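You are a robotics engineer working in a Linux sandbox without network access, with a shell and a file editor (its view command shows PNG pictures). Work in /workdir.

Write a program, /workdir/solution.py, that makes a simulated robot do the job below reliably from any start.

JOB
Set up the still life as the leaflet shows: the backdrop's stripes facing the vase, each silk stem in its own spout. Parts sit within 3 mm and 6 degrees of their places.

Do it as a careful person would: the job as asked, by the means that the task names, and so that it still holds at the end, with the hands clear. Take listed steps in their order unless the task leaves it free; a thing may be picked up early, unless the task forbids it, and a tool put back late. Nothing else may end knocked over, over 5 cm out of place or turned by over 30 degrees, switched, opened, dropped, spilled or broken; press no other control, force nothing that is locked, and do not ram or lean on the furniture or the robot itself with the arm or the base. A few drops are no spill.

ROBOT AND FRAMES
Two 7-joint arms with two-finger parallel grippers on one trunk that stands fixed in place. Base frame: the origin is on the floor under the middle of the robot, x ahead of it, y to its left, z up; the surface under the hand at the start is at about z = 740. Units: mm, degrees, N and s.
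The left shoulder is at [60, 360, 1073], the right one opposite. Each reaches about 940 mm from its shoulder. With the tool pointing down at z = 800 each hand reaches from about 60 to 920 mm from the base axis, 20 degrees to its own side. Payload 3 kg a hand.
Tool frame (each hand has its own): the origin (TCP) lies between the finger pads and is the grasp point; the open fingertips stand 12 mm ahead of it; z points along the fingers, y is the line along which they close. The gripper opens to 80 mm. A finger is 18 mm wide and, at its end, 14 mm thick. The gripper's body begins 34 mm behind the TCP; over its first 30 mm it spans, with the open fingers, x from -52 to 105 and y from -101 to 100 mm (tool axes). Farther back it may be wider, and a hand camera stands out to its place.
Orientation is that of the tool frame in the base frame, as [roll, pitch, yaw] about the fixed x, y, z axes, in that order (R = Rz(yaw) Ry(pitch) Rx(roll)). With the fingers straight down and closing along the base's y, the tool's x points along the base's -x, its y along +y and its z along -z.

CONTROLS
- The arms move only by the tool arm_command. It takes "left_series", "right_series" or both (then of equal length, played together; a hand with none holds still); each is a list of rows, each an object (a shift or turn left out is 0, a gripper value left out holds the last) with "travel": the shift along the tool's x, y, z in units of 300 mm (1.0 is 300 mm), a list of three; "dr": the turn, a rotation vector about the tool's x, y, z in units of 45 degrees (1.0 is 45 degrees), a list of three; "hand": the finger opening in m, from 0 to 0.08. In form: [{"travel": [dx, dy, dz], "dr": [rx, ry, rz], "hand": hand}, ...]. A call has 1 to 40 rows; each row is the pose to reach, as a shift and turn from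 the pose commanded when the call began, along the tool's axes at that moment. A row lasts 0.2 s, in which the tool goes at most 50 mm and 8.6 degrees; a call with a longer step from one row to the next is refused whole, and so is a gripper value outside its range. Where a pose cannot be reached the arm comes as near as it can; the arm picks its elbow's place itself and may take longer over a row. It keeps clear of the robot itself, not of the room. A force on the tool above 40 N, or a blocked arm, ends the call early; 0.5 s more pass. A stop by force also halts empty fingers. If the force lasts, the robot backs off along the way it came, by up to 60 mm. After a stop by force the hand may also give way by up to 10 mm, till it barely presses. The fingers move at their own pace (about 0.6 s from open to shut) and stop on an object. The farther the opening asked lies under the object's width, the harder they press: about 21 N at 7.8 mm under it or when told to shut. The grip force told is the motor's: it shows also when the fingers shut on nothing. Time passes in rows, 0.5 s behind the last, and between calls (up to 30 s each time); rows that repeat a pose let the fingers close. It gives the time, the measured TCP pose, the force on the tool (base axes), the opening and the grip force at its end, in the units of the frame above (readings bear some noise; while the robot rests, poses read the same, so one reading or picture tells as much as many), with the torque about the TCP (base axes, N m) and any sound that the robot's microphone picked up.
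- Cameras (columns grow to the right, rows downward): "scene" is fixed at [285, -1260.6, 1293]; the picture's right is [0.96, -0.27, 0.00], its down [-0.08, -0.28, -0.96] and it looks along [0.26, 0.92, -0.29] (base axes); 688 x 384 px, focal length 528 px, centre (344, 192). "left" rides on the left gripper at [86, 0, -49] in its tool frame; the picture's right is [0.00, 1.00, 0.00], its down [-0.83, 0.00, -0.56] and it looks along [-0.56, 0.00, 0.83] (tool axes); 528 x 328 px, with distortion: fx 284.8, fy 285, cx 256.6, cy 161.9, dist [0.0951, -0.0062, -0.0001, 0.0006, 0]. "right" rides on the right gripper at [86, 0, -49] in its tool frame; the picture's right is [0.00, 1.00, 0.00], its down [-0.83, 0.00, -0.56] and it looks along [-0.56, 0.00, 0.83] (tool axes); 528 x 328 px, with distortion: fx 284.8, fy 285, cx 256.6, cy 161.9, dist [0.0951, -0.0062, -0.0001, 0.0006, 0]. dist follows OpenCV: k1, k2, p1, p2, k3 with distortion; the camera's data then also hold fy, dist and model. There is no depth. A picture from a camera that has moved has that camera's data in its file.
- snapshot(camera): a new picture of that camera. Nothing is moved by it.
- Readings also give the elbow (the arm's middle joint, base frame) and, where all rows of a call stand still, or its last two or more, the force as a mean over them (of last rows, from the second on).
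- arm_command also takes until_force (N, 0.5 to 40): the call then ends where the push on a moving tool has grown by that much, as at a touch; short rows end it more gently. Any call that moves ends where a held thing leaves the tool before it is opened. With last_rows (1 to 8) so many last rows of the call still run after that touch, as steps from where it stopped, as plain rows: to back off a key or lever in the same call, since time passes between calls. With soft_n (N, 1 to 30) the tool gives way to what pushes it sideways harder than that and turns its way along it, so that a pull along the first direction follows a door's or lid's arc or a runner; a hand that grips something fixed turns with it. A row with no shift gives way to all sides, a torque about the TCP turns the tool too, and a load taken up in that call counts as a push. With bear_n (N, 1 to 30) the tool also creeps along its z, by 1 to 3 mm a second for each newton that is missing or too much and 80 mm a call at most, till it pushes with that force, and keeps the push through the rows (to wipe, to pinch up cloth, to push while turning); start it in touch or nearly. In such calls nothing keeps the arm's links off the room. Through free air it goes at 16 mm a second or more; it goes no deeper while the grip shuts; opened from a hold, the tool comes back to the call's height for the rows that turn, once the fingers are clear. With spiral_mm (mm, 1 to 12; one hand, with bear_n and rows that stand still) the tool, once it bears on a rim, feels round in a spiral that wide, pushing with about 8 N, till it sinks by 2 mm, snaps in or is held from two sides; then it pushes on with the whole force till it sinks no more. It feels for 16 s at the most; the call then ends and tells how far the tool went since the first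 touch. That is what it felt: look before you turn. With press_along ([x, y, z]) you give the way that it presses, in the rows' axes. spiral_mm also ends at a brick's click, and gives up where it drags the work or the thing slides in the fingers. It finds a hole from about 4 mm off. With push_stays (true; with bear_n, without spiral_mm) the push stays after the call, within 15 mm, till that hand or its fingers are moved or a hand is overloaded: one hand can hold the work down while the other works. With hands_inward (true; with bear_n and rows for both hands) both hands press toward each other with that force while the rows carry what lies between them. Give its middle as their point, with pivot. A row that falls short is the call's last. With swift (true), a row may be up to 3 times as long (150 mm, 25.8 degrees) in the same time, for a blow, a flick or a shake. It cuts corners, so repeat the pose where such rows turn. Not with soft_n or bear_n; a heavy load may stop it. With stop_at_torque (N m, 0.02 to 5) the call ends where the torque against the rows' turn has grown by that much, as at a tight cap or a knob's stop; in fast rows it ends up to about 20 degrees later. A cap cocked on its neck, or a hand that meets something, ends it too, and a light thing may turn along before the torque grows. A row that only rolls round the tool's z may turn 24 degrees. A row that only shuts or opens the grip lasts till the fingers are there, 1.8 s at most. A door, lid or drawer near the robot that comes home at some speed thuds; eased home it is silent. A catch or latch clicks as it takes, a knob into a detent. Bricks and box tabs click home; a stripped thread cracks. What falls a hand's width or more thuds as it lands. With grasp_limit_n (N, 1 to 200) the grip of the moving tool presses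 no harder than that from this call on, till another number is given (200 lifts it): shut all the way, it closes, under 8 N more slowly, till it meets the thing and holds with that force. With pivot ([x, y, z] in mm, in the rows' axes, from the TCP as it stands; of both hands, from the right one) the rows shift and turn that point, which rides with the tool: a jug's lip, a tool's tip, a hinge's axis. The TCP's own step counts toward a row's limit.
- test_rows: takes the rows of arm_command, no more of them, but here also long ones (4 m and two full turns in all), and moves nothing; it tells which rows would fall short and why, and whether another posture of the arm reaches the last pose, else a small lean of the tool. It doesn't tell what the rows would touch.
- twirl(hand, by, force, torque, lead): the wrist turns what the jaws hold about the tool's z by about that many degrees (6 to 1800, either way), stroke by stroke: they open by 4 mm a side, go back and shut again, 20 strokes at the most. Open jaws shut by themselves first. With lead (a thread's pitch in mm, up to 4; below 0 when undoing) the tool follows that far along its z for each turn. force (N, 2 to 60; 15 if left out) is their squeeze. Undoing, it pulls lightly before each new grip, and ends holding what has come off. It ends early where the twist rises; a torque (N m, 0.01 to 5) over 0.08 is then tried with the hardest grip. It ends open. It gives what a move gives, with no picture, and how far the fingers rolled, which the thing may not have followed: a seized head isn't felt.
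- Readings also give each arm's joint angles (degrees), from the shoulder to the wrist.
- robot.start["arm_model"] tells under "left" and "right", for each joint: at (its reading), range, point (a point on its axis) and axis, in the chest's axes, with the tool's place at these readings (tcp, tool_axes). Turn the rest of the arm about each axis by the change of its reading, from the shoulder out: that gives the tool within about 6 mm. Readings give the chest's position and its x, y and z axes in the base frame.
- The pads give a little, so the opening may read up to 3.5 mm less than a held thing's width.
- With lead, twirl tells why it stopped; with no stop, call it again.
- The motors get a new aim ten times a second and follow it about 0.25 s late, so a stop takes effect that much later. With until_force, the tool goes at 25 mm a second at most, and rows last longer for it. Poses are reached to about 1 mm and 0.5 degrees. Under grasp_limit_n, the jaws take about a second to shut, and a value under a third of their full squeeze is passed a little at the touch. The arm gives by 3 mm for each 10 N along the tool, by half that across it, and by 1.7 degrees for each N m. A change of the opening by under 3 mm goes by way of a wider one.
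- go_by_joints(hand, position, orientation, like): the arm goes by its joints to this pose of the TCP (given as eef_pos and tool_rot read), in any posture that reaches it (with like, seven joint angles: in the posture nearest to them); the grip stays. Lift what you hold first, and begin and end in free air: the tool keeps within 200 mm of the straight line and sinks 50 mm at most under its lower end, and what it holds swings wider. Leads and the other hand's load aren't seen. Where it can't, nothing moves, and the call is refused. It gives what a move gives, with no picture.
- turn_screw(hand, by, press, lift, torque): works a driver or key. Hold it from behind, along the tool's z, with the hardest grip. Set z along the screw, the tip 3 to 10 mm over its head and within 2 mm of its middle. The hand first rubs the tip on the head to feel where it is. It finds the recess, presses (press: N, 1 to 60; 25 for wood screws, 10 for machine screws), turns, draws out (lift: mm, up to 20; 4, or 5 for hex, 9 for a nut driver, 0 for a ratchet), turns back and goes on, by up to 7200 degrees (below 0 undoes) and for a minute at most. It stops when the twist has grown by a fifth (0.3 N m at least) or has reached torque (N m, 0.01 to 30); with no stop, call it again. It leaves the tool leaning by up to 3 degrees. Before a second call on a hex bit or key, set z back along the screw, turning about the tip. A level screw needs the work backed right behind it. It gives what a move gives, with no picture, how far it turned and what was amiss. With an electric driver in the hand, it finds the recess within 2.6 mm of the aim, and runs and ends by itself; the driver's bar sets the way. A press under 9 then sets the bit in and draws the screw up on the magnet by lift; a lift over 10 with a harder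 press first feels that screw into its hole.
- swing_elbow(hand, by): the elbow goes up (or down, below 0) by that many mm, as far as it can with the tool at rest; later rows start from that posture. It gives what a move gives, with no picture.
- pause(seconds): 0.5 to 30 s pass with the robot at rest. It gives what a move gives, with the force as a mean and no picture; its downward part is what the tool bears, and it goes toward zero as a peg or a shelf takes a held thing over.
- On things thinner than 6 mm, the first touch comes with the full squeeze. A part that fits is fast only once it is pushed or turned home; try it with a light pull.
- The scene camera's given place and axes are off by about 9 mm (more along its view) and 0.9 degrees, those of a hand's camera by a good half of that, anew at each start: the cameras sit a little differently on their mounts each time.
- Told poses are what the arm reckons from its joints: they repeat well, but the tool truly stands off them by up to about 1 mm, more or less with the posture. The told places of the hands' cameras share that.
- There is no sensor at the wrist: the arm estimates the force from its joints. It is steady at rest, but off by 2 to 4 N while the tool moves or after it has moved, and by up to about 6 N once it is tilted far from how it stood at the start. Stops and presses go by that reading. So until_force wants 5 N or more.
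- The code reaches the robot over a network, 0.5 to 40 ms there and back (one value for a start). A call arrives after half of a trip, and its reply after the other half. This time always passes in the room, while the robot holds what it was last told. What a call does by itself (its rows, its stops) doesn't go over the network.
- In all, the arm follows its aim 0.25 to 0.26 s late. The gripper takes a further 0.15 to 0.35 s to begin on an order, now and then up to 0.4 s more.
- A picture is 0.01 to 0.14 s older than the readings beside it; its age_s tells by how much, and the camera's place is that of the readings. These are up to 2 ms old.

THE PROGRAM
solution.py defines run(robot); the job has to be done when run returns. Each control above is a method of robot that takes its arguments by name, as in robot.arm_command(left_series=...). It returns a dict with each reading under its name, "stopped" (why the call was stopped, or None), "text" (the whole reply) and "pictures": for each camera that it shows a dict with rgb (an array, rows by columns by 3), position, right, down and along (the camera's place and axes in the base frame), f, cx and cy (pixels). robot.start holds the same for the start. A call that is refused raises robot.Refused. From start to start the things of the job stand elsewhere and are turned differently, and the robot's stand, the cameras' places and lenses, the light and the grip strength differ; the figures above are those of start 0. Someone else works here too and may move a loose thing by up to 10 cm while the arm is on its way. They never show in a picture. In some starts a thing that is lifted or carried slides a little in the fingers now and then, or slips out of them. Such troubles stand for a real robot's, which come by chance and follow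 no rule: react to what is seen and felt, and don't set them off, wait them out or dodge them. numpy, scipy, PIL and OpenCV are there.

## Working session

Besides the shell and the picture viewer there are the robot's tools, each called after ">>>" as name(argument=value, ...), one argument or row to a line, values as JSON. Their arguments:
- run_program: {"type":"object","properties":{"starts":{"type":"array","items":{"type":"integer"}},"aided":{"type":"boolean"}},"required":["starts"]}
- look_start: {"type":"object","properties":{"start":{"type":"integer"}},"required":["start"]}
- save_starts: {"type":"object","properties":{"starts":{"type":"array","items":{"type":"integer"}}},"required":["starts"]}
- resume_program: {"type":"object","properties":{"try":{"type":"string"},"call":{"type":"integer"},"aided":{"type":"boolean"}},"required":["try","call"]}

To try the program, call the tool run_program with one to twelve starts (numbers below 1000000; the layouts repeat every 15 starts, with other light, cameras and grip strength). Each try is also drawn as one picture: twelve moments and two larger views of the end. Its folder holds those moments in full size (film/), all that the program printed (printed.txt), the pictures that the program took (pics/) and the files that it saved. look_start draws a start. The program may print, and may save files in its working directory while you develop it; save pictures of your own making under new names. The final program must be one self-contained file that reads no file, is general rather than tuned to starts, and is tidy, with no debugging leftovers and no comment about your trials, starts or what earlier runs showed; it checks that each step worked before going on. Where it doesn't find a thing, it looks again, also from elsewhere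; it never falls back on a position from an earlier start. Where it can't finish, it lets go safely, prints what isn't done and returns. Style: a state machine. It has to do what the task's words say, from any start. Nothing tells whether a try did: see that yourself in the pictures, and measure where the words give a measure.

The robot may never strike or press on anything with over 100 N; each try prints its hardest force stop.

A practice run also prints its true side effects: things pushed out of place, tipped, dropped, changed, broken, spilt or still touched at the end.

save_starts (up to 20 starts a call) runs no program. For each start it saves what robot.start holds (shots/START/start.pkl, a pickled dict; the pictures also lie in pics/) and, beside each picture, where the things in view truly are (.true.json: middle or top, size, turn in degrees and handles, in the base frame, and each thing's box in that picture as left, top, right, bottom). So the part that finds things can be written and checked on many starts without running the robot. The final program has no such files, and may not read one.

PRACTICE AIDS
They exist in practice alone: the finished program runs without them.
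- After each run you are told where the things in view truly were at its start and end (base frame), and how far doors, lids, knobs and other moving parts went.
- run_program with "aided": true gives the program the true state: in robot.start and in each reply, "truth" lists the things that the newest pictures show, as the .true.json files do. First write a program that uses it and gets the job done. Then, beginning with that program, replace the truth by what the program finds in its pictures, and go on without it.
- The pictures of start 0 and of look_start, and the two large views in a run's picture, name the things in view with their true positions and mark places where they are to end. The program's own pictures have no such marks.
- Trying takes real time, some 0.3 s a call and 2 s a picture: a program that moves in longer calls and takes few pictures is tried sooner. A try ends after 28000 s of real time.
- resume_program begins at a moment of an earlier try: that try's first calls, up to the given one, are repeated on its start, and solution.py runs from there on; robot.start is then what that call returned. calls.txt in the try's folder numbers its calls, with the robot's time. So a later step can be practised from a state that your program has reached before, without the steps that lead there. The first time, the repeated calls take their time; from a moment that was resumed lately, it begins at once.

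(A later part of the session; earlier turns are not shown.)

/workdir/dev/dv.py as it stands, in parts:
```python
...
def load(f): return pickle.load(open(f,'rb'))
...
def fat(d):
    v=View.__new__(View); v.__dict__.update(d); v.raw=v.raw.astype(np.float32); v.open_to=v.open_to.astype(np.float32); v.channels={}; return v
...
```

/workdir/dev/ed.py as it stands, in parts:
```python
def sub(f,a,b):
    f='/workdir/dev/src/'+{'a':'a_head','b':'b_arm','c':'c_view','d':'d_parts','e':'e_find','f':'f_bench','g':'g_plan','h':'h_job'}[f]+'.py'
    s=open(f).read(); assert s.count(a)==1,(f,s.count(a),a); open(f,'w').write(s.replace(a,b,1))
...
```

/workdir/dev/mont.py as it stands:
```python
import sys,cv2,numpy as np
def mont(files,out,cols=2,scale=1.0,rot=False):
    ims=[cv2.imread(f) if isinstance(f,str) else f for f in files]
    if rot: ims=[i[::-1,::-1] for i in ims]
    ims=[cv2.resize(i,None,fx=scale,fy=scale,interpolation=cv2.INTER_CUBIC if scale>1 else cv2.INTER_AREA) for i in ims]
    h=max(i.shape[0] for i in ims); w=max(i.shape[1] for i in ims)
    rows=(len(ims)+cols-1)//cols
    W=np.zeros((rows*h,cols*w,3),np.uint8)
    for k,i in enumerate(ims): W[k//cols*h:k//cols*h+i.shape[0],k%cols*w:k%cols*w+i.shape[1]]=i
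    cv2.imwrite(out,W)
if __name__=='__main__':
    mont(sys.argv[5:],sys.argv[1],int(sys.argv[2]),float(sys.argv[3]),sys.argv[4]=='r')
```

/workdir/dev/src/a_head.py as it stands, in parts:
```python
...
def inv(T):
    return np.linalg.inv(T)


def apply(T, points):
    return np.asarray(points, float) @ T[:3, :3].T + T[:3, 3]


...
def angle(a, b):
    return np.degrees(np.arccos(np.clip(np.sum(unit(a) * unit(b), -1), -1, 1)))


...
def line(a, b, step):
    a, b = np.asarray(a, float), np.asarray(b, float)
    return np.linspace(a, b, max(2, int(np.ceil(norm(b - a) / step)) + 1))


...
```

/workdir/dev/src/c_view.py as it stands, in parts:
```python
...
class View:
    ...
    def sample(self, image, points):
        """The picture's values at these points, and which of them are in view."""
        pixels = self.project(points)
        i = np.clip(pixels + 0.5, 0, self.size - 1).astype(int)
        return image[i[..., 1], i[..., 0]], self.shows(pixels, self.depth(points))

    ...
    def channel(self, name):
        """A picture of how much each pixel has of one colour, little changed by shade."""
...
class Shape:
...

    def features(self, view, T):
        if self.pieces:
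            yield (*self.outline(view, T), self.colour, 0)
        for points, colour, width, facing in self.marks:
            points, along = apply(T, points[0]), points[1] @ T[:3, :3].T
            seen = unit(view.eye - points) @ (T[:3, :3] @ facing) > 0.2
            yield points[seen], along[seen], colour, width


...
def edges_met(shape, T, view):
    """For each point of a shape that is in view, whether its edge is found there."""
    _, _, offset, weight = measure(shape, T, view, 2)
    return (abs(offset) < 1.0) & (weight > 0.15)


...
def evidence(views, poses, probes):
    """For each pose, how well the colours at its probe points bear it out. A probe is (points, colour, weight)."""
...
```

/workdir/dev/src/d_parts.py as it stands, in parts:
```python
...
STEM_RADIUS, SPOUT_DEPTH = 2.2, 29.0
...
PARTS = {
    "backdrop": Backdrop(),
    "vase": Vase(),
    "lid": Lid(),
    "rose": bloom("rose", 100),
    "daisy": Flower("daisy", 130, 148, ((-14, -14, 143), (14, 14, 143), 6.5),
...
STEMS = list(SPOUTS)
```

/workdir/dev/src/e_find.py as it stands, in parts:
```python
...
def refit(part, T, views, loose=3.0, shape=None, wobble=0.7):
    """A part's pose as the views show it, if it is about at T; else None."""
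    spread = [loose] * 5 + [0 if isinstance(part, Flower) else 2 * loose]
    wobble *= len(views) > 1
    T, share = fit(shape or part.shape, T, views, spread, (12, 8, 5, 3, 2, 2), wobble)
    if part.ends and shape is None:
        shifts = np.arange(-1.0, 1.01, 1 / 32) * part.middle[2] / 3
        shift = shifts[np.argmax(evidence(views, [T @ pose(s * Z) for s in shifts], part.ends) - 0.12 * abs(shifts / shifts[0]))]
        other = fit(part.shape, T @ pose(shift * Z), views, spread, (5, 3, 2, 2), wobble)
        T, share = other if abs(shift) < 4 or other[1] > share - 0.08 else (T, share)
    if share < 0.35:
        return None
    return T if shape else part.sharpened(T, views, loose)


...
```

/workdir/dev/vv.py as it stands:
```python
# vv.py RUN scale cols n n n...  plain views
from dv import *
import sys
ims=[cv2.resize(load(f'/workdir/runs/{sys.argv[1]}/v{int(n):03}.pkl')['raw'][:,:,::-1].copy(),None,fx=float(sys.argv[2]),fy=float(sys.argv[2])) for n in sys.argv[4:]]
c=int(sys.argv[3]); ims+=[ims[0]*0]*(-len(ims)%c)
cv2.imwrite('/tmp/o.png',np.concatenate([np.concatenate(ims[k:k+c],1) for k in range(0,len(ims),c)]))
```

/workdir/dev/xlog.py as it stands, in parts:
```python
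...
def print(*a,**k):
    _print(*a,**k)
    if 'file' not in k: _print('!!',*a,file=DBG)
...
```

```bash
cd /workdir/dev; ./lg 031_start269 'carry #371' 24 170; echo ......; ./lg 031_start269 'grasp #65' 30 170; echo ....;  ./lg 031_start269 'carry #694' 26 170
```

```text
carry #371 t552 r678 cpu41 rose right seat c102 o11 hold[-4.8 0.3 66.1] z[0.99 -0. -0.17]
 . #372 swing right to [-155. -214. 58.] err1 extra+0.0 op4.0 
 . #373 swing right to [-139. -189. 78.] err2 extra+0.3 op4.0 
 . #374 swing right to [-117. -151. 114.] err3 extra+0.2 op4.0 
 . #375 swing right to [-98. -92. 167.] err3 extra+0.2 op4.0 
 . #376 swing right to [-99. -11. 234.] err2 extra+0.0 op4.0 
 . #377 swing right to [-21. -0. 220.] err0 extra+0.1 op4.0 
align #377 t561 r692 cpu41 
 . view 91 left az-60 el10 eye [-173. 267. 198.]
 . view 92 left az-30 el11 eye [-287. 155. 197.]
 . view 93 right az10 el-24 eye [-86. -7. 152.]
 . fit#81 lid v[91, 92, 93] sh0.85 met[144, 179, 0] d[-0.6 0.5 -0.] r[-0. -0. -0.1] [-21.5 0.9 80.5] z[-0. 0. 1.] y[0.05 1. -0.]
 . fit#82 rose v[91, 92] sh0.38 met[19, 28] d[-0.9 2.4 0.] r[-1.2 0.5 0.] [-21.9 2.5 156.7] z[0.01 0.02 1.] y[-0.16 0.99 -0.02]
 . fit#83 rose v[91, 92] sh0.38 met[19, 28] d[-0.4 0.3 0.] r[0.1 0.2 -0.] [-22.3 2.8 156.7] z[0.01 0.02 1.] y[-0.16 0.99 -0.02]
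 . #387 cmd right rows10 op4.0 F[-0.7, -2.1, 0.5] 
 . view 94 left az-30 el11 eye [-287. 155. 196.]
 . view 95 right az9 el-25 eye [-85. -8. 126.]
 . fit#84 lid v[94, 95] sh0.80 met[174, 29] d[0. -0. -0.] r[-0. -0. 0.] [-21.5 0.9 80.5] z[-0. 0. 1.] y[0.05 1. -0.]
 . fit#85 rose v[94, 91] sh0.36 met[25, 19] d[-0.6 2.1 -0.] r[-0.2 -0.3 0.] [-21.8 3.1 131.8] z[-0.01 0. 1.] y[-0.15 0.99 -0.]
 . fit#86 rose v[94, 91] sh0.37 met[25, 19] d[-0.3 0.3 -0.] r[0.3 0.2 0.] [-22.1 3.4 131.8] z[-0. -0. 1.] y[-0.15 0.99 0.]
 . #390 cmd right rows4 op4.0 F[-0.9, -2.3, 0.0] 
 . view 96 left az-30 el11 eye [-287. 155. 196.]
 . view 97 right az9 el-25 eye [-84. -11. 126.]
 . fit#87 lid v[96, 97] sh0.82 met[183, 32] d[0. -0. -0.] r[-0. -0. 0.] [-21.5 0.9 80.5] z[-0. 0. 1.] y[0.05 1. -0.]
......
....
carry #694 t1005 r1201 cpu74 sprig right ASIDE c134 o11 hold[-1.1 -2.5 65.] z[0.38 0.83 -0.41]
 . #697 swing right to [-103. -135. 116.] err0 extra+0.1 op4.1 
 . #698 swing right to [-98. -232. 85.] err1 extra-0.0 op4.1 
 . #699 swing right to [-32. -282. 132.] err1 extra+0.1 op4.1 
 . #700 swing right to [-11. -281. 55.] err0 extra+0.0 op0.0 
!! carry: the sprig has slipped out
recover #700 t1016 r1212 cpu74 
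!! the sprig is not where it should be
 . #701 swing right to err73 extra+0.1 DETOUR op0.0 stopped (right hand): the held thing left the tool; the commanded pose is now the measured one 
!! recover: the right arm was stopped on its way: stopped (right hand): the held thing left the tool; the commanded pose is now the measured one
recover #701 t1017 r1213 cpu74 
choose #701 t1017 r1213 cpu74 
search #701 t1017 r1213 cpu74 
 . view 178 left az-29 el70 eye [-51. 411. 388.]
 . #706 swing left to err7 extra+0.3 op10.6 
 . view 179 left az-58 el68 eye [-136. 533. 383.]
 . view 180 left az11 el55 eye [-303. 250. 339.]
 . view 181 left az-14 el66 eye [-321. 174. 377.]
 . view 182 left az-14 el60 eye [-59. 224. 357.]
 . view 183 right az26 el57 eye [-43. -68. 335.]
 . view 184 right az32 el70 eye [-54. -323. 375.]
 . view 185 right az11 el62 eye [-300. -310. 352.]
 . view 186 right az1 el62 eye [-312. -18. 352.]
choose #731 t1056 r1247 cpu76 
 . place sprig [51.6 -256. -14.2] z[-0.94 0.34 0.01] y[-0.34 -0.94 0.1] [266.2 101.8]
 . true silk leaf sprig [-20.9 -229.9 -14.2] 70.0 90
```

```bash
cd /workdir/dev; sed -n 644,658p /workdir/runs/031_start269/debug.txt | cut -c1-170; python3 vv.py 031_start269 0.8 3 91 92 93 $(sed -n 644,658p /workdir/runs/031_start269/debug.txt | grep -o 'view [0-9]*' | cut -d' ' -f2)
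```

```text
carry #657 t951 r1142 cpu68 sprig right seat c134 o11 hold[-1.1 -2.5 65. ] z[ 0.38  0.83 -0.41]
  . #658 swing right to [-164.  108.  237.] err1 extra+0.1  op4.1  
  . #659 swing right to [-127.  -66.  104.] err1 extra+0.1  op4.1  
  . #660 swing right to [ -63. -179.  197.] err2 extra+0.0  op4.1  
  . #661 swing right to [ -28. -108.  209.] err3 extra+0.1  op4.1  
align #661 t957 r1148 cpu68 
  . view 169 left az-30 el11 eye [-206.   50.  171.]
  . view 170 left az-70 el38 eye [-96. 135. 293.]
  . view 171 right az72 el24 eye [ -35. -166.  265.]
  . fit#165 lid v[169, 170, 171] sh0.53 met[63, 20, 2] d[-0.3  0.5 -0. ] r[-0.  -0.  -0.1] [-22.3   0.1  80.5] z[-0.  0.  1.] y[ 0.06  1.   -0.  ]
  . fit#166 sprig v[169] sh0.72 met[132] d[-0.3  0.1  1.9] r[-0.4  0.1 -0.5] [-26.2 -62.4 147.5] z[-0.03 -0.58  0.81] y[0.05 0.81 0.58]
  . fit#167 sprig v[169] sh0.76 met[136] d[-0.2  0.1  2.4] r[ 0.   0.1 -0. ] [-26.4 -62.3 147.5] z[-0.03 -0.58  0.81] y[0.05 0.81 0.58]
  . fit#168 rod v[169] sh0.66 met[39] d[0.1 0.2 0. ] r[-0.2  0.1  0. ] [-26.3 -62.2 147.6] z[-0.03 -0.58  0.81] y[0.05 0.81 0.58]
!! align: the sprig is not to be made out in the hand
recover #670 t969 r1162 cpu70 
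```

View /tmp/o.png

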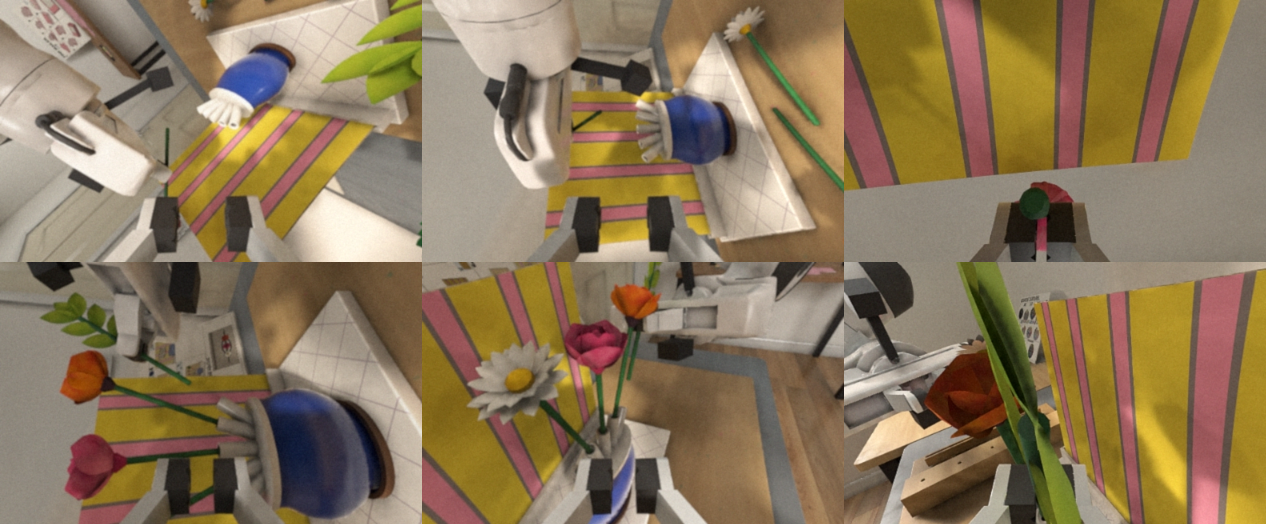

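```bash
cd /workdir/dev; for s in 264 279; do echo == $s; grep -v 'fit#\| view \|swing' /workdir/runs/031_start$s/debug.txt | awk '/inspect_part.*rose/{f=1} f' | sed 's/  */ /g; s/\[ /[/g' | head -42 | cut -c1-150; done
```

```text
== 264
inspect_part #249 t382 r492 cpu41 rose left ASIDE c430 o52 hold[-14.3 11.8 121.5] z[0.9 -0.4 -0.14]
fetch #258 t398 r507 cpu43 rose left ASIDE c525 o52 hold[-18.3 2.7 121.5] z[0.9 -0.4 -0.14]
 . #259 cmd left rows5 op52.1 F[0.9, -0.2, -0.9] 
grasp #263 t405 r515 cpu43 
 . #264 cmd left rows4 op52.1 F[0.2, 1.2, -1.3] 
 . #265 cmd left rows10 op52.1 F[0.7, 0.6, -1.3] 
 . #266 cmd left rows5 op52.1 F[0.6, 0.6, -1.3] 
push #266 t410 r520 cpu43 
 . #267 cmd left rows40 op52.1 F[-0.5, 0.9, 0.3] 
 . #268 cmd left rows1 op52.1 F[-0.4, 1.8, 0.2] 
leave_aside #268 t420 r529 cpu43 
 . #269 cmd left rows5 op52.1 F[-0.4, 1.4, -0.1] 
 . #270 cmd left rows5 op52.1 F[0.8, 1.1, -0.8] 
choose #276 t432 r542 cpu43 
 . place rose [122.8 286.4 -15.8] z[0. 1. -0.] y[-1. 0. -0.] [339.3 90.1]
 . true silk rose [143.4 180.6 -16.7] 160.0 82
 . true small rose gouache pot [77.4 726.6 -8.7] -99.0 0
inspect_part #276 t432 r542 cpu44 rose left ASIDE c180 o60 hold[-4.9 0. 121. ] z[0.98 0. 0.21]
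fetch #282 t438 r549 cpu44 rose left ASIDE c263 o60 hold[-5. 0. 122.] z[1. 0. 0.]
 . #283 cmd left rows5 op60.1 F[0.1, 0.8, -1.4] 
grasp #287 t448 r560 cpu44 
 . #288 cmd left rows4 op60.1 F[1.8, 2.6, 0.3] 
 . #289 cmd left rows10 op60.1 F[1.3, 4.0, -1.7] stopped in row 9 (left hand): TOUCH 
 . #290 cmd left rows1 op60.1 F[1.3, 3.5, -2.5] 
 . #291 cmd left rows5 op0.0 F[0.7, 3.3, -2.0] 
!! grasp: the fingers read 0.0 mm on the rose
recover #291 t455 r565 cpu44 
 . #292 cmd left rows5 op59.7 F[0.8, 3.2, -2.1] 
 . #293 cmd left rows8 op59.7 F[1.4, 1.4, -1.5] 
choose #293 t459 r567 cpu44 
 . place rose [125.5 286.2 -18.3] z[0. 1. 0.] y[-0.98 0. -0.21] [341.1 89.8]
 . true silk rose [143.4 180.6 -16.7] 160.0 82
 . true small rose gouache pot [77.4 726.6 -8.7] -99.0 0
!! choose: there is no way to take the rose
recover #293 t459 r568 cpu45 
choose #293 t459 r568 cpu45 
!! choose: there is no way to take the rose
recover #293 t459 r568 cpu45 
choose #293 t459 r568 cpu45 
!! choose: there is no way to take the rose
recover #293 t459 r569 cpu46 
choose #293 t459 r569 cpu46 
== 279
inspect_part #275 t406 r527 cpu41 rose left ASIDE c463 o52 hold[-16.3 7.3 121.5] z[0.9 -0.4 -0.14]
fetch #283 t425 r545 cpu44 rose left ASIDE c510 o52 hold[-14.5 11.2 121.5] z[0.92 -0.37 -0.14]
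 . #284 cmd left rows5 op52.2 F[-1.2, -3.0, 0.4] 
grasp #287 t432 r552 cpu44 
 . #288 cmd left rows4 op52.2 F[-2.9, 0.5, 0.3] 
 . #289 cmd left rows10 op52.2 F[-0.6, -0.7, 0.6] 
 . #290 cmd left rows5 op52.2 F[-0.8, -0.8, 0.8] 
push #290 t438 r556 cpu44 
 . #291 cmd left rows21 op52.2 F[-1.4, -1.2, 0.5] 
 . #292 cmd left rows2 op52.2 F[-0.7, -1.4, -0.9] 
leave_aside #292 t447 r563 cpu44 
 . #293 cmd left rows5 op52.2 F[-1.0, -1.2, -1.8] 
 . #294 cmd left rows6 op52.2 F[-2.7, -0.1, 0.7] 
choose #300 t460 r576 cpu45 
 . place rose [121.4 285.1 -15. ] z[-0. 1. 0.] y[-1. -0. -0.01] [338.6 89.8]
 . true silk rose [124.1 177.8 -9.8] 146.0 87
 . true small rose gouache pot [77.1 725.8 -7.8] -99.0 0
inspect_part #300 t460 r576 cpu45 rose left ASIDE c210 o60 hold[-4.6 0. 124. ] z[0.91 0. -0.41]
fetch #306 t466 r584 cpu46 rose left ASIDE c200 o60 hold[-5. 0. 122.] z[1. 0. 0.]
 . #307 cmd left rows5 op60.2 F[-1.8, -0.1, -1.0] 
!! the rose is not where it should be
search #312 t480 r597 cpu46 
choose #312 t480 r597 cpu46 
search #312 t480 r597 cpu46 
choose #340 t515 r635 cpu47 
 . place rose [83.4 121.7 -9.3] z[0.54 0.84 0.03] y[-0.84 0.54 -0. ] [193.2 88.2]
 . true silk rose [124.1 177.8 -9.8] 146.0 87
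 . true small rose gouache pot [77.1 725.8 -7.8] -99.0 0
!! choose: there is no way to take the rose
recover #340 t515 r636 cpu48 
choose #340 t515 r636 cpu48 
!! choose: there is no way to take the rose
recover #340 t515 r636 cpu48 
choose #340 t515 r636 cpu48 
!! choose: there is no way to take the rose
recover #340 t515 r637 cpu48 
choose #340 t515 r637 cpu48 
!! choose: there is no way to take the rose
recover #340 t515 r637 cpu49 
choose #340 t515 r637 cpu49 
!! choose: there is no way to take the rose
recover #340 t515 r638 cpu49 
```

```bash
cd /workdir/dev; grep '^!!\|^carry\|^finish\|place daisy\|true silk daisy\|place poppy' /workdir/runs/031_start267/debug.txt | sed 's/  */ /g; s/\[ /[/g' | uniq -c | cut -c1-140; python3 - <<'E'
import json,glob
z=set()
for f in glob.glob('/workdir/shots/*/pics/*scene*.true.json'):
    d=json.load(open(f)); d=d if isinstance(d,list) else d.get('things',d)
    for t in d:
        if 'stage' in t['name']: z.add(tuple(t['centre'][2:]))
print(z)
E
grep -h '^stage' /workdir/runs/031*/printed.txt
```

```text
      1  . place poppy [-59.8 389.7 -31.3] z[-0.03 -0.15 0.99] y[0. 0.99 0.15] 
      1 carry #170 t240 r273 cpu21 poppy left ASIDE c98 o11 hold[-2.7 0.2 104.2] z[0.91 -0. -0.41]
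      1  . place poppy [-0.9 -206.8 -14.8] z[-0.99 0.01 0.15] y[-0.01 -1. 0. ] 
      1 carry #197 t286 r324 cpu24 backdrop left seat c110 o22 hold[-0.3 59.8 227.5] z[0. -0.43 -0.9 ]
      1  . place daisy [60.3 41.8 159. ] z[-0.02 0.03 -1. ] y[-0. -1. -0.03] 
      1  . true silk daisy [76. 258.4 -9.5] 77.0 87
      1 carry #307 t443 r534 cpu36 vase right seat c61 o12 hold[-0.3 -0.4 84.1] z[-0. -0.01 -1. ]
      1 carry #356 t516 r620 cpu42 lid right seat c58 o21 hold[0.7 -45.6 42.5] z[0.35 0.23 -0.91]
      1 carry #408 t591 r723 cpu48 rose right seat c151 o11 hold[-8.7 -0. 73.7] z[0.98 -0. -0.17]
     14 !! choose: there is no way to take the daisy
      1 finish #442 t640 r800 cpu55 
      1 !! Not in place: daisy, poppy, sprig, fern
{(771.0,)}
stage [754.6  -74.6  768.66] calls 331 real 627
stage [754.98  24.63 768.46] calls 443 real 806
stage [654.88  24.89 769.23] calls 732 real 1251
stage [755.32  25.39 767.94] calls 785 real 1371
stage [654.41  25.4  768.55] calls 659 real 1158
stage [655.07  75.6  768.05] calls 534 real 1019
stage [704.32 -74.76 767.39] calls 690 real 1250
stage [604.78  74.98 767.74] calls 527 real 1041
stage [655.72  24.65 768.3 ] calls 532 real 1010
stage [ 654.71 -124.77  767.7 ] calls 667 real 1236
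stage [754.86 -73.8  767.85] calls 341 real 645
stage [ 654.46 -125.64  767.95] calls 636 real 1176
```

```bash
cd /workdir/dev; for s in 264 279; do grep 'place rose\|true silk rose' /workdir/runs/031_start$s/debug.txt | head -4; grep -A40 'inspect_part.*rose' /workdir/runs/031_start$s/debug.txt | grep ' view \|fit#.* rose\|^leave_aside' | head -14 | cut -c1-150; done; python3 vv.py 031_start264 0.8 3 $(grep -A40 'inspect_part.*rose' /workdir/runs/031_start264/debug.txt | grep -o 'view [0-9]*' | cut -d' ' -f2 | head -6)
```

```text
  . place rose [114.9  89.9 -11.5] z[0.21 0.98 0.05] y[-0.98  0.21  0.  ]  
  .    true silk rose [132.4 156.6 -10.7] 166.0 87
  . place rose [122.8 286.4 -15.8] z[ 0.  1. -0.] y[-1.  0. -0.]  [339.3  90.1]
  .    true silk rose [143.4 180.6 -16.7] 160.0 82
  . view 58 left az-26 el40 eye [ -7. 202. 120.]
  . view 59 left az-100 el60 eye [148. 275. 220.]
  . fit#57 rose v[58, 59] sh0.93 met[102, 92] d[ 2.9 -1.5  1.6] r[0.2 0.3 0. ] [116.7  91.2 -14.2] z[0.21 0.98 0.05] y[-0.98  0.21  0.  ]
  . fit#58 rose v[58, 59] sh0.93 met[102, 92] d[ 0.3 -0.2  2. ] r[-0. -0. -0.] [116.9  91.1 -14.6] z[0.21 0.98 0.05] y[-0.98  0.21  0.  ]
  . view 60 left az-173 el79 eye [183. 212. 140.]
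  . fit#59 rose v[58, 59, 60] sh0.82 met[102, 91, 63] d[-0.6  0.5 -0.1] r[-0.2 -0.2  0. ] [116.4  91.1 -14. ] z[0.21 0.98 0.05] y[-0.98  0.21  0.  ]
  . fit#60 rose v[58, 59, 60] sh0.82 met[102, 90, 63] d[ 0.2 -0.   1.7] r[ 0. -0.  0.] [116.4  90.7 -14.3] z[0.21 0.98 0.05] y[-0.98  0.21  0.  ]
leave_aside #268 t420 r529 cpu43 
  . view 61 left az124 el75 eye [159. 302. 178.]
  . view 62 left az-0 el40 eye [-19. 335. 115.]
  . fit#61 rose v[61, 62] sh0.37 met[31, 46] d[ 1.2 -5.5 -0.1] r[-10.8   4.1  -0. ] [122.3 286.5 -15.5] z[ 0.02  1.   -0.02] y[-1.    0.02 -0.  ]
  . fit#62 rose v[61, 62] sh0.38 met[36, 45] d[ 0.3 -0.5 -0.1] r[-1.3 -1.  -0. ] [122.8 286.4 -15.8] z[ 0.  1. -0.] y[-1.  0. -0.]
  . view 63 left az-0 el40 eye [-25. 335. 110.]
  . view 64 left az120 el89 eye [132. 337. 180.]
  . place rose [115.1  90.  -11.5] z[0.21 0.98 0.05] y[-0.98  0.21 -0.  ]  
  .    true silk rose [132.1 155.8  -9.8] 166.0 87
  . place rose [121.4 285.1 -15. ] z[-0.  1.  0.] y[-1.   -0.   -0.01]  [338.6  89.8]
  .    true silk rose [124.1 177.8  -9.8] 146.0 87
  . view 67 left az-24 el40 eye [  3. 200. 110.]
  . view 68 left az-99 el59 eye [143. 265. 209.]
  . fit#59 rose v[67, 68] sh0.92 met[100, 91] d[ 0.7 -0.6  1. ] r[ 0.1  0.2 -0. ] [115.9  90.9 -12.1] z[0.21 0.98 0.05] y[-0.98  0.21  0.  ]
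  . fit#60 rose v[67, 68] sh0.94 met[102, 93] d[ 0.8 -0.4  0.9] r[-0. -0.  0.] [116.1  89.6 -13. ] z[0.21 0.98 0.05] y[-0.98  0.21  0.  ]
  . view 69 left az-151 el74 eye [171. 224. 121.]
  . fit#61 rose v[67, 68, 69] sh0.84 met[102, 92, 63] d[-0.4  0.3 -0.1] r[-0.2 -0.2  0. ] [115.8  89.6 -12.6] z[0.21 0.98 0.05] y[-0.98  0.21 -0.  ]
  . fit#62 rose v[67, 68, 69] sh0.85 met[102, 92, 66] d[ 0.1 -0.1  1.2] r[-0.  -0.1  0. ] [115.8  89.4 -12.8] z[0.21 0.98 0.05] y[-0.98  0.21 -0.  ]
leave_aside #292 t447 r563 cpu44 
  . view 70 left az141 el89 eye [127. 334. 171.]
  . view 71 left az1 el40 eye [-10. 336. 109.]
  . fit#63 rose v[70, 71] sh0.44 met[45, 46] d[ 2.1 -5.6  0.4] r[-12.   3.  -0.] [121.3 285.1 -14.9] z[-0.  1.  0.] y[-1.   -0.   -0.01]
  . fit#64 rose v[70, 71] sh0.43 met[45, 46] d[ 0.1 -0.  -0. ] r[-0.2 -0.1 -0. ] [121.4 285.1 -15. ] z[-0.  1.  0.] y[-1.   -0.   -0.01]
  . view 72 left az1 el40 eye [-15. 336. 104.]
  . view 73 left az140 el88 eye [125. 336. 166.]
```

View /tmp/o.png

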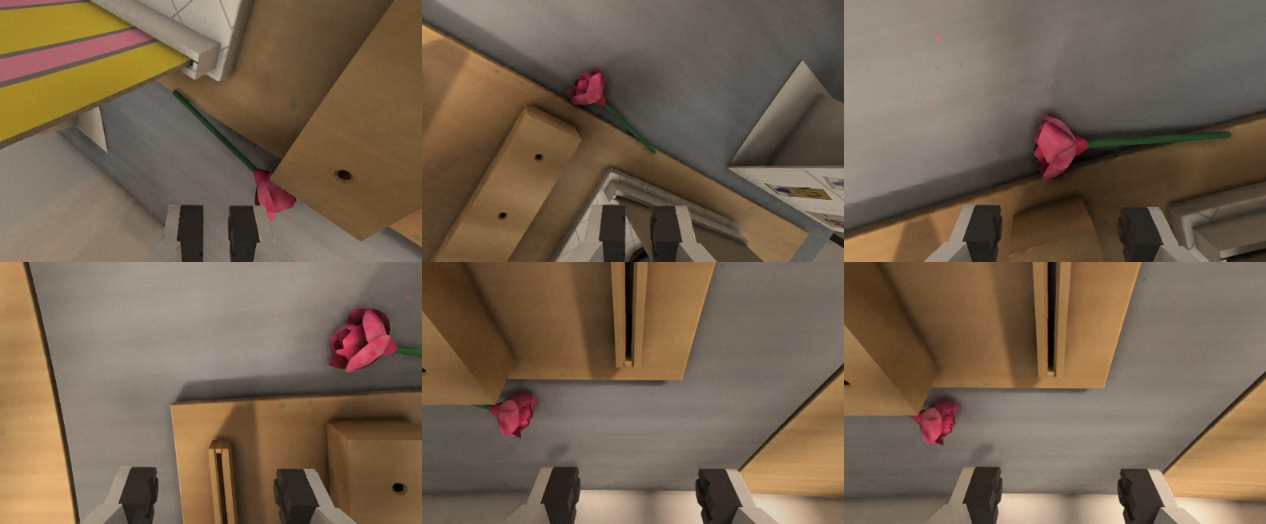

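```bash
cd /workdir/dev; cat ov.py; cat t44.py | head -30; cat ed.py
```

```text
from dv import *
import sys
def R(run): return glob.glob(f'/workdir/runs/{int(run):03}_*')[0] if str(run).isdigit() else glob.glob(f'/workdir/runs/{run}*')[0]
def shape_named(n):
    return STAGE if n=='stage' else LEAFLET if n=='leaflet' else PARTS[n[:-7]].sunk_shape if n.endswith('_seated') else PARTS['vase'].mouth if n=='mouth' else Rod(0,78,True) if n=='rod' else PARTS[n].shape
def fit_views(d,k,after=True):
    f=load(d+'/fits.pkl')['fits'][k]; vs=[]
    for n,T,w in zip(f['views'],f['after' if after else 'before'],f['white']):
        v=fat(load(f'{d}/v{n:03}.pkl')); v.T=T; v.white=w; vs.append(v)
    return f,vs
if __name__=='__main__':
    d=R(sys.argv[1]); s=float(sys.argv[2]); crop=tuple(map(int,sys.argv[3].split('x'))) if sys.argv[3]!='0' else None; ims=[]
    for k in sys.argv[5:]:
        if k[0]=='v': ims.append(cv2.resize(bgr(fat(load(f'{d}/v{int(k[1:]):03}.pkl')),True),None,fx=s,fy=s)); continue
        f,vs=fit_views(d,int(k))
        for v in vs:
            try: im=draw(v,[(shape_named(f['name']),f['T'])],s,crop)
            except Exception: im=draw(v,[],s)[:crop[1],:crop[0]]
            im=np.ascontiguousarray(im); cv2.putText(im,f'{k}:v{v.n}',(4,14),0,.5,(0,255,255),1); ims.append(im)
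    mont(ims,'/tmp/o.png',int(sys.argv[4]))
from t28 import *
b=setup(9); name='rose'; part=PARTS[name]
for n in ('backdrop','vase','lid'): b.places[n]=b.seat_of(n)
m=b.plan('fern',False); b.places['fern']=m.part.settled(m.goal)
print([(apply(inv(b.stage)@T,part.middle)[:2].round().tolist(),round(c)) for T,c in b.free_spots(name)])
start=b.places[name]
for L in (80,140,200):
  for sw in (0,12):
    way=L*turn(Z,sw)@unit(start[:3,2]*[1,1,0])
    with b.supposing({**b.places,name:shifted(start,way)}):
        print(L,sw,[[round(m.cost) for m in b.lifts(name,seat,b.arms.values())] for seat in (False,False,True)])
def sub(f,a,b):
    f='/workdir/dev/src/'+{'a':'a_head','b':'b_arm','c':'c_view','d':'d_parts','e':'e_find','f':'f_bench','g':'g_plan','h':'h_job'}[f]+'.py'
    s=open(f).read(); assert s.count(a)==1,(f,s.count(a),a); open(f,'w').write(s.replace(a,b,1))
def cut(f,a,b,new):
    f='/workdir/dev/src/'+{'a':'a_head','b':'b_arm','c':'c_view','d':'d_parts','e':'e_find','f':'f_bench','g':'g_plan','h':'h_job'}[f]+'.py'
    s=open(f).read(); assert s.count(a)==1,(f,s.count(a),a); i=s.index(a); j=s.index(b,i+1) if b else len(s); open(f,'w').write(s[:i]+new+s[j:])
```

```bash
cd /workdir/dev; cat dv.py | head -40; cat > t51.py <<'E'
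from ov import *
import collections
res=collections.defaultdict(list)
for d in sorted(glob.glob('/workdir/runs/031_*')+glob.glob('/workdir/runs/028_*')):
    F=load(d+'/fits.pkl')['fits']; cache={}
    for k,f in enumerate(F):
        n=f['name'].replace('_seated','')
        if n not in STEMS or f['share']<0.3: continue
        if k+1<len(F) and F[k+1]['name']==f['name'] and F[k+1]['views']==f['views']: continue
        vs=[]
        for i,T,w in zip(f['views'],f['after'],f['white']):
            if i not in cache: cache[i]=fat(load(f'{d}/v{i:03}.pkl')); cache[i].white=w
            v=copy.copy(cache[i]); v.T=T; vs.append(v)
        p=PARTS[n]; low=SPOUT_DEPTH+2 if f['name']!=n else 4
        pts=apply(f['T'],line(low*Z,(p.bare-4)*Z,3))
        g=[v.sample(v.channel('stalk'),pts) for v in vs]
        tot=sum((a*b).sum() for a,b in g); cnt=sum(b.sum() for a,b in g)
        res[f['state']].append((round(tot/max(cnt,1),2),round(f['share'],2),round(float(evidence(vs,[f['T']],p.probes[2:])[0]),2),int(cnt),n,d[-12:-9]+'/'+d[-3:],k))
for s,v in res.items():
    print(s,len(v),'green q',np.quantile([x[0] for x in v],[.02,.1,.5]).round(2),'share q',np.quantile([x[1] for x in v],[.02,.1,.5]).round(2))
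    for x in sorted(v)[:9]: print('   ',*x)
E
python3 t51.py
```

```text
import pickle,glob,json,os,time
for _f in sorted(glob.glob('/workdir/dev/src/[a-y]_*.py')): exec(compile(open(_f).read(),_f,'exec'))
np.set_printoptions(suppress=True,precision=2,linewidth=170)
from mont import mont
def load(f): return pickle.load(open(f,'rb'))
def draw(view,items,s=2,crop=None):
    im=cv2.resize(np.clip(view.raw,0,255).astype(np.uint8)[:,:,::-1],None,fx=s,fy=s,interpolation=cv2.INTER_CUBIC)
    allp=[]
    for shape,T in items:
        for pts,al,col,w in shape.features(view,T):
            px=view.project(pts); px=px[view.shows(px,view.depth(pts))]; allp.append(px)
            for p in px: cv2.circle(im,tuple(np.round(((p+.5)*s-.5)*8).astype(int)),6,(0,0,255) if w==0 else (255,0,0),-1,cv2.LINE_AA,3)
    if crop:
        c=np.concatenate(allp); c=((c.min(0)+c.max(0))/2*s).astype(int); x=np.clip(c[0]-crop[0]//2,0,im.shape[1]-crop[0]); y=np.clip(c[1]-crop[1]//2,0,im.shape[0]-crop[1]); im=im[y:y+crop[1],x:x+crop[0]]
    return im
def rect(v,o,a,b,n,m,step):
    g=np.array(o,float)+np.arange(n)[None,:,None]*step*np.array(a,float)+np.arange(m)[:,None,None]*step*np.array(b,float)
    uv=v.project(g).astype(np.float32); return cv2.remap(np.clip(v.raw,0,255).astype(np.uint8),uv[...,0],uv[...,1],cv2.INTER_CUBIC)[:,:,::-1]
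def grid(im,step,s=10):
    im=im.copy(); n=int(round(s/step)); o=im.copy()
    for k in range(0,im.shape[1],n): o[:,k]=(0,0,255) if k//n%5==0 else (255,255,0)
    for k in range(0,im.shape[0],n): o[k,:]=(0,0,255) if k//n%5==0 else (255,255,0)
    return cv2.addWeighted(im,.7,o,.3,0)
def shapefit(make,par,T,views,names=None,iters=4,reach=2.5,fixed=()):
    """offline: refine shape parameters"""
    par=np.array(par,float)
    for it in range(iters):
        JJ=[];rr=[];ww=[]
        for v in views:
            base=list(make(par).features(v,T))
            alts=[]
            for k in range(len(par)):
                q=par.copy(); q[k]+=.05; alts.append(list(make(q).features(v,T)))
            for i,f in enumerate(base):
                pts,sl,off,st=feel_edges(v,*f,reach)
                if len(pts)==0: continue
                J=np.zeros((len(pts),len(par)))
                for k in range(len(par)):
                    P2,A2=alts[k][i][:2]
                    if len(P2)==0: continue
search 133 green q [0.53 0.73 0.96] share q [0.56 0.64 0.88]
    0.38 0.32 0.19 201 daisy 031/267 74
    0.41 0.48 0.46 206 daisy 031/267 76
    0.49 0.59 0.73 85 fern 031/267 16
    0.55 0.66 0.72 85 fern 031/277 28
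    0.55 0.68 0.74 83 fern 028/257 20
    0.64 0.67 0.79 85 fern 031/264 20
    0.64 0.69 0.78 85 fern 028/255 20
    0.66 0.56 0.73 85 fern 031/269 20
    0.67 0.69 0.69 85 fern 028/266 36
inspect_part 144 green q [0.32 0.88 1.  ] share q [0.39 0.53 0.92]
    0.0 0.33 0.0 64 rose 031/264 68
    0.0 0.4 0.0 64 rose 031/264 64
    0.0 0.43 0.0 64 rose 031/279 66
    0.37 0.36 0.32 84 daisy 031/272 107
    0.4 0.38 0.0 84 daisy 031/272 103
    0.48 0.39 0.56 84 daisy 031/272 160
    0.88 0.44 0.42 32 sprig 028/259 105
    0.88 0.48 0.4 32 sprig 031/275 114
    0.88 0.49 0.38 32 sprig 028/260 117
fetch 140 green q [0.48 0.9  1.  ] share q [0.41 0.5  0.9 ]
    0.0 0.4 0.0 87 rose 031/279 68
    0.0 0.41 0.0 89 rose 031/264 66
    0.45 0.32 0.56 126 daisy 031/272 162
    0.49 0.37 0.32 114 daisy 031/272 105
    0.88 0.44 0.74 48 sprig 031/277 112
    0.88 0.45 0.76 48 sprig 028/257 113
    0.89 0.46 0.76 48 sprig 031/276 105
    0.89 0.49 0.76 48 sprig 028/266 122
    0.89 0.52 0.84 48 sprig 028/256 116
lay_down 9 green q [1. 1. 1.] share q [0.97 0.99 1.  ]
    1.0 0.97 0.65 84 daisy 028/256 69
    1.0 1.0 0.53 83 daisy 028/266 93
    1.0 1.0 0.56 84 daisy 028/257 75
    1.0 1.0 0.68 78 poppy 028/256 34
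    1.0 1.0 0.76 78 poppy 028/255 26
    1.0 1.0 0.78 64 rose 028/258 30
    1.0 1.0 0.78 78 poppy 028/262 34
    1.0 1.0 0.8 78 poppy 028/258 92
    1.0 1.0 0.8 78 poppy 028/260 42
align 270 green q [0.   0.78 0.98] share q [0.38 0.49 0.65]
    0.0 0.37 0.0 37 rose 031/269 95
    0.0 0.37 0.0 38 rose 031/269 86
    0.0 0.38 0.0 37 rose 031/269 89
    0.0 0.38 0.0 37 rose 031/269 92
    0.0 0.38 0.0 39 rose 031/269 83
    0.0 0.43 0.0 43 rose 031/269 107
    0.0 0.44 0.0 42 rose 031/269 101
    0.0 0.44 0.0 42 rose 031/269 104
    0.0 0.44 0.0 43 rose 031/269 110
check 107 green q [0.96 0.99 1.  ] share q [0.51 0.58 0.65]
    0.94 0.58 0.21 91 daisy 028/260 98
    0.95 0.8 0.24 88 daisy 028/266 105
    0.96 0.58 0.51 99 daisy 031/273 109
    0.96 0.73 0.77 87 poppy 031/273 127
    0.96 0.77 0.76 90 poppy 031/277 110
    0.96 0.95 0.76 90 poppy 028/262 110
    0.97 0.6 0.31 89 daisy 028/265 96
    0.98 0.81 0.65 84 poppy 031/276 103
    0.98 0.96 0.77 90 poppy 028/256 114
review 85 green q [0.97 1.   1.  ] share q [0.59 0.64 0.75]
    0.77 0.64 0.68 92 rose 028/260 146
    0.97 0.65 0.43 66 fern 028/260 154
    0.97 0.71 0.32 122 daisy 028/260 148
    0.99 0.62 0.38 129 daisy 031/278 169
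    0.99 0.73 0.76 119 poppy 028/260 150
    1.0 0.58 0.77 92 rose 028/255 137
    1.0 0.59 0.46 126 daisy 028/257 143
    1.0 0.59 0.57 131 daisy 031/280 161
    1.0 0.6 0.86 92 rose 028/257 141
leave_aside 14 green q [0.   0.12 1.  ] share q [0.34 0.38 0.89]
    0.0 0.38 0.0 64 rose 031/264 62
    0.0 0.43 0.0 64 rose 031/279 64
    0.41 0.38 0.0 82 daisy 031/272 101
    0.73 0.33 0.4 52 fern 031/279 55
    0.73 0.51 0.44 84 daisy 031/272 154
    1.0 0.63 0.66 52 fern 031/264 55
    1.0 0.82 0.72 84 daisy 031/272 136
    1.0 0.96 0.8 64 rose 031/269 36
    1.0 0.97 0.64 84 daisy 031/272 90
```

```bash
cd /workdir/dev; python3 - <<'E'
from ed import *
sub('c','''    def features(self, view, T):
        if self.pieces:''','''    def is_filled(self, T, views):
        """Whether the colour between its edges bears it out."""
        return True

    def features(self, view, T):
        if self.pieces:''')
sub('c','''    def features(self, view, T):
        axis = T[:3, 2]''','''    def is_filled(self, T, views):
        points = T[:3, 3] + self.heights[4:-1, None] * T[:3, 2]
        green = np.concatenate([values[seen] for values, seen in (v.sample(v.channel("stalk"), points) for v in views)])
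        return green.sum() > 0.55 * len(green)

    def features(self, view, T):
        axis = T[:3, 2]''')
sub('e','''    if share < 0.35:
        return None
    return T if shape''','''    if share < 0.35 or not (shape or part.shape).is_filled(T, views):
        return None
    return T if shape''')
E
cat > t52.py <<'E'
from ov import *
import collections
res=collections.defaultdict(list); ims=[]
for d in sorted(glob.glob('/workdir/runs/031_*')+glob.glob('/workdir/runs/028_*')+glob.glob('/workdir/runs/027_*')):
    if not os.path.exists(d+'/fits.pkl'): continue
    F=load(d+'/fits.pkl')['fits']
    for k,f in enumerate(F[:-1]):
        if f['name']=='lid' and f['state']=='align' and len(f['views'])==3 and F[k+1]['name'] in STEMS:
            n=F[k+1]['name']; p=PARTS[n]; T0=F[k+1]['T0']
            v=fat(load(f"{d}/v{f['views'][2]:03}.pkl"))
            T=refit(p,T0,[v],3)
            m=edges_met(p.shape,T0 if T is None else T,v)
            last=F[k+2]['T'] if F[k+2]['name']==n else F[k+1]['T']
            res[n].append((T is not None,round(m.mean(),2) if len(m) else 0,len(m),None if T is None else (round(angle(T[:3,2],T0[:3,2])),round(angle(T[:3,2],last[:3,2])),round(apply(inv(T0),T[:3,3])[2]),round(apply(inv(last),T[:3,3])[2])),d[-12:-9]+'/'+d[-3:],v.n))
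for s,v in res.items():
    print(s,len(v),np.median([x[1] for x in v]),np.median([x[2] for x in v]))
    for x in sorted(v,key=lambda x:x[:3])[:7]: print('   ',*x)
    print('   big',[x[3:] for x in v if x[3] and (x[3][1]>5 or abs(x[3][3])>5)])
E
python3 t52.py
```

```text
rose 39 1.0 50.0
    False 0.0 43 None 031/269 115
    False 0.0 47 None 031/269 104
    False 0.02 50 None 031/269 93
    True 0.93 60 (1, 2, -4, 4) 027/244 58
    True 0.95 40 (0, 2, 0, -2) 027/248 66
    True 0.95 56 (2, 1, 0, 0) 027/241 68
    True 0.98 47 (2, 3, 0, 1) 028/258 63
   big [((1, 4, 2, 9), '031/278', 94)]
daisy 39 1.0 48.0
    False 0 0 None 031/272 96
    False 0 0 None 031/272 136
    False 0 0 None 031/272 150
    False 0 0 None 031/272 164
    True 0.41 54 (1, 1, -7, -10) 027/240 89
    True 0.52 60 (0, 1, 0, 0) 028/260 74
    True 0.56 18 (1, 1, 17, 15) 031/272 93
   big [((1, 1, -7, -10), '027/240', 89), ((2, 1, 0, 14), '027/242', 92), ((1, 6, -5, 0), '027/243', 78), ((1, 1, 0, 19), '027/247', 97), ((1, 0, 0, 19), '027/247', 108), ((1, 0, 0, 19), '027/247', 119), ((2, 2, 1, 17), '028/259', 79), ((1, 1, 0, 15), '028/261', 100), ((0, 2, 0, 9), '028/268', 71), ((1, 1, 17, 15), '031/272', 93), ((2, 2, 1, 17), '031/274', 69)]
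poppy 32 0.985 51.0
    True 0.76 54 (1, 1, 0, 1) 028/258 92
    True 0.85 54 (1, 1, 1, 0) 027/246 86
    True 0.88 52 (0, 1, 0, -2) 028/261 113
    True 0.91 34 (1, 4, 1, 0) 027/244 86
    True 0.95 44 (1, 1, 1, 0) 028/260 87
    True 0.97 60 (2, 1, -1, -1) 027/241 96
    True 0.97 62 (2, 2, 0, -1) 028/257 111
   big []
sprig 42 0.135 23.0
    False 0.0 10 None 028/263 112
    False 0.0 12 None 031/269 174
    False 0.0 13 None 028/266 114
    False 0.0 27 None 027/248 107
    False 0.02 62 None 027/250 114
    False 0.03 60 None 031/275 119
    False 0.04 23 None 028/255 105
   big []
fern 35 0.21 23.0
    False 0.0 3 None 027/245 113
    False 0.0 24 None 031/275 134
    False 0.02 55 None 027/243 157
    False 0.03 30 None 031/278 146
    False 0.04 23 None 028/257 133
    False 0.05 41 None 028/260 113
    False 0.08 13 None 028/258 114
   big [((0, 3, 0, 22), '027/242', 159), ((1, 1, 5, 7), '027/243', 152)]
```

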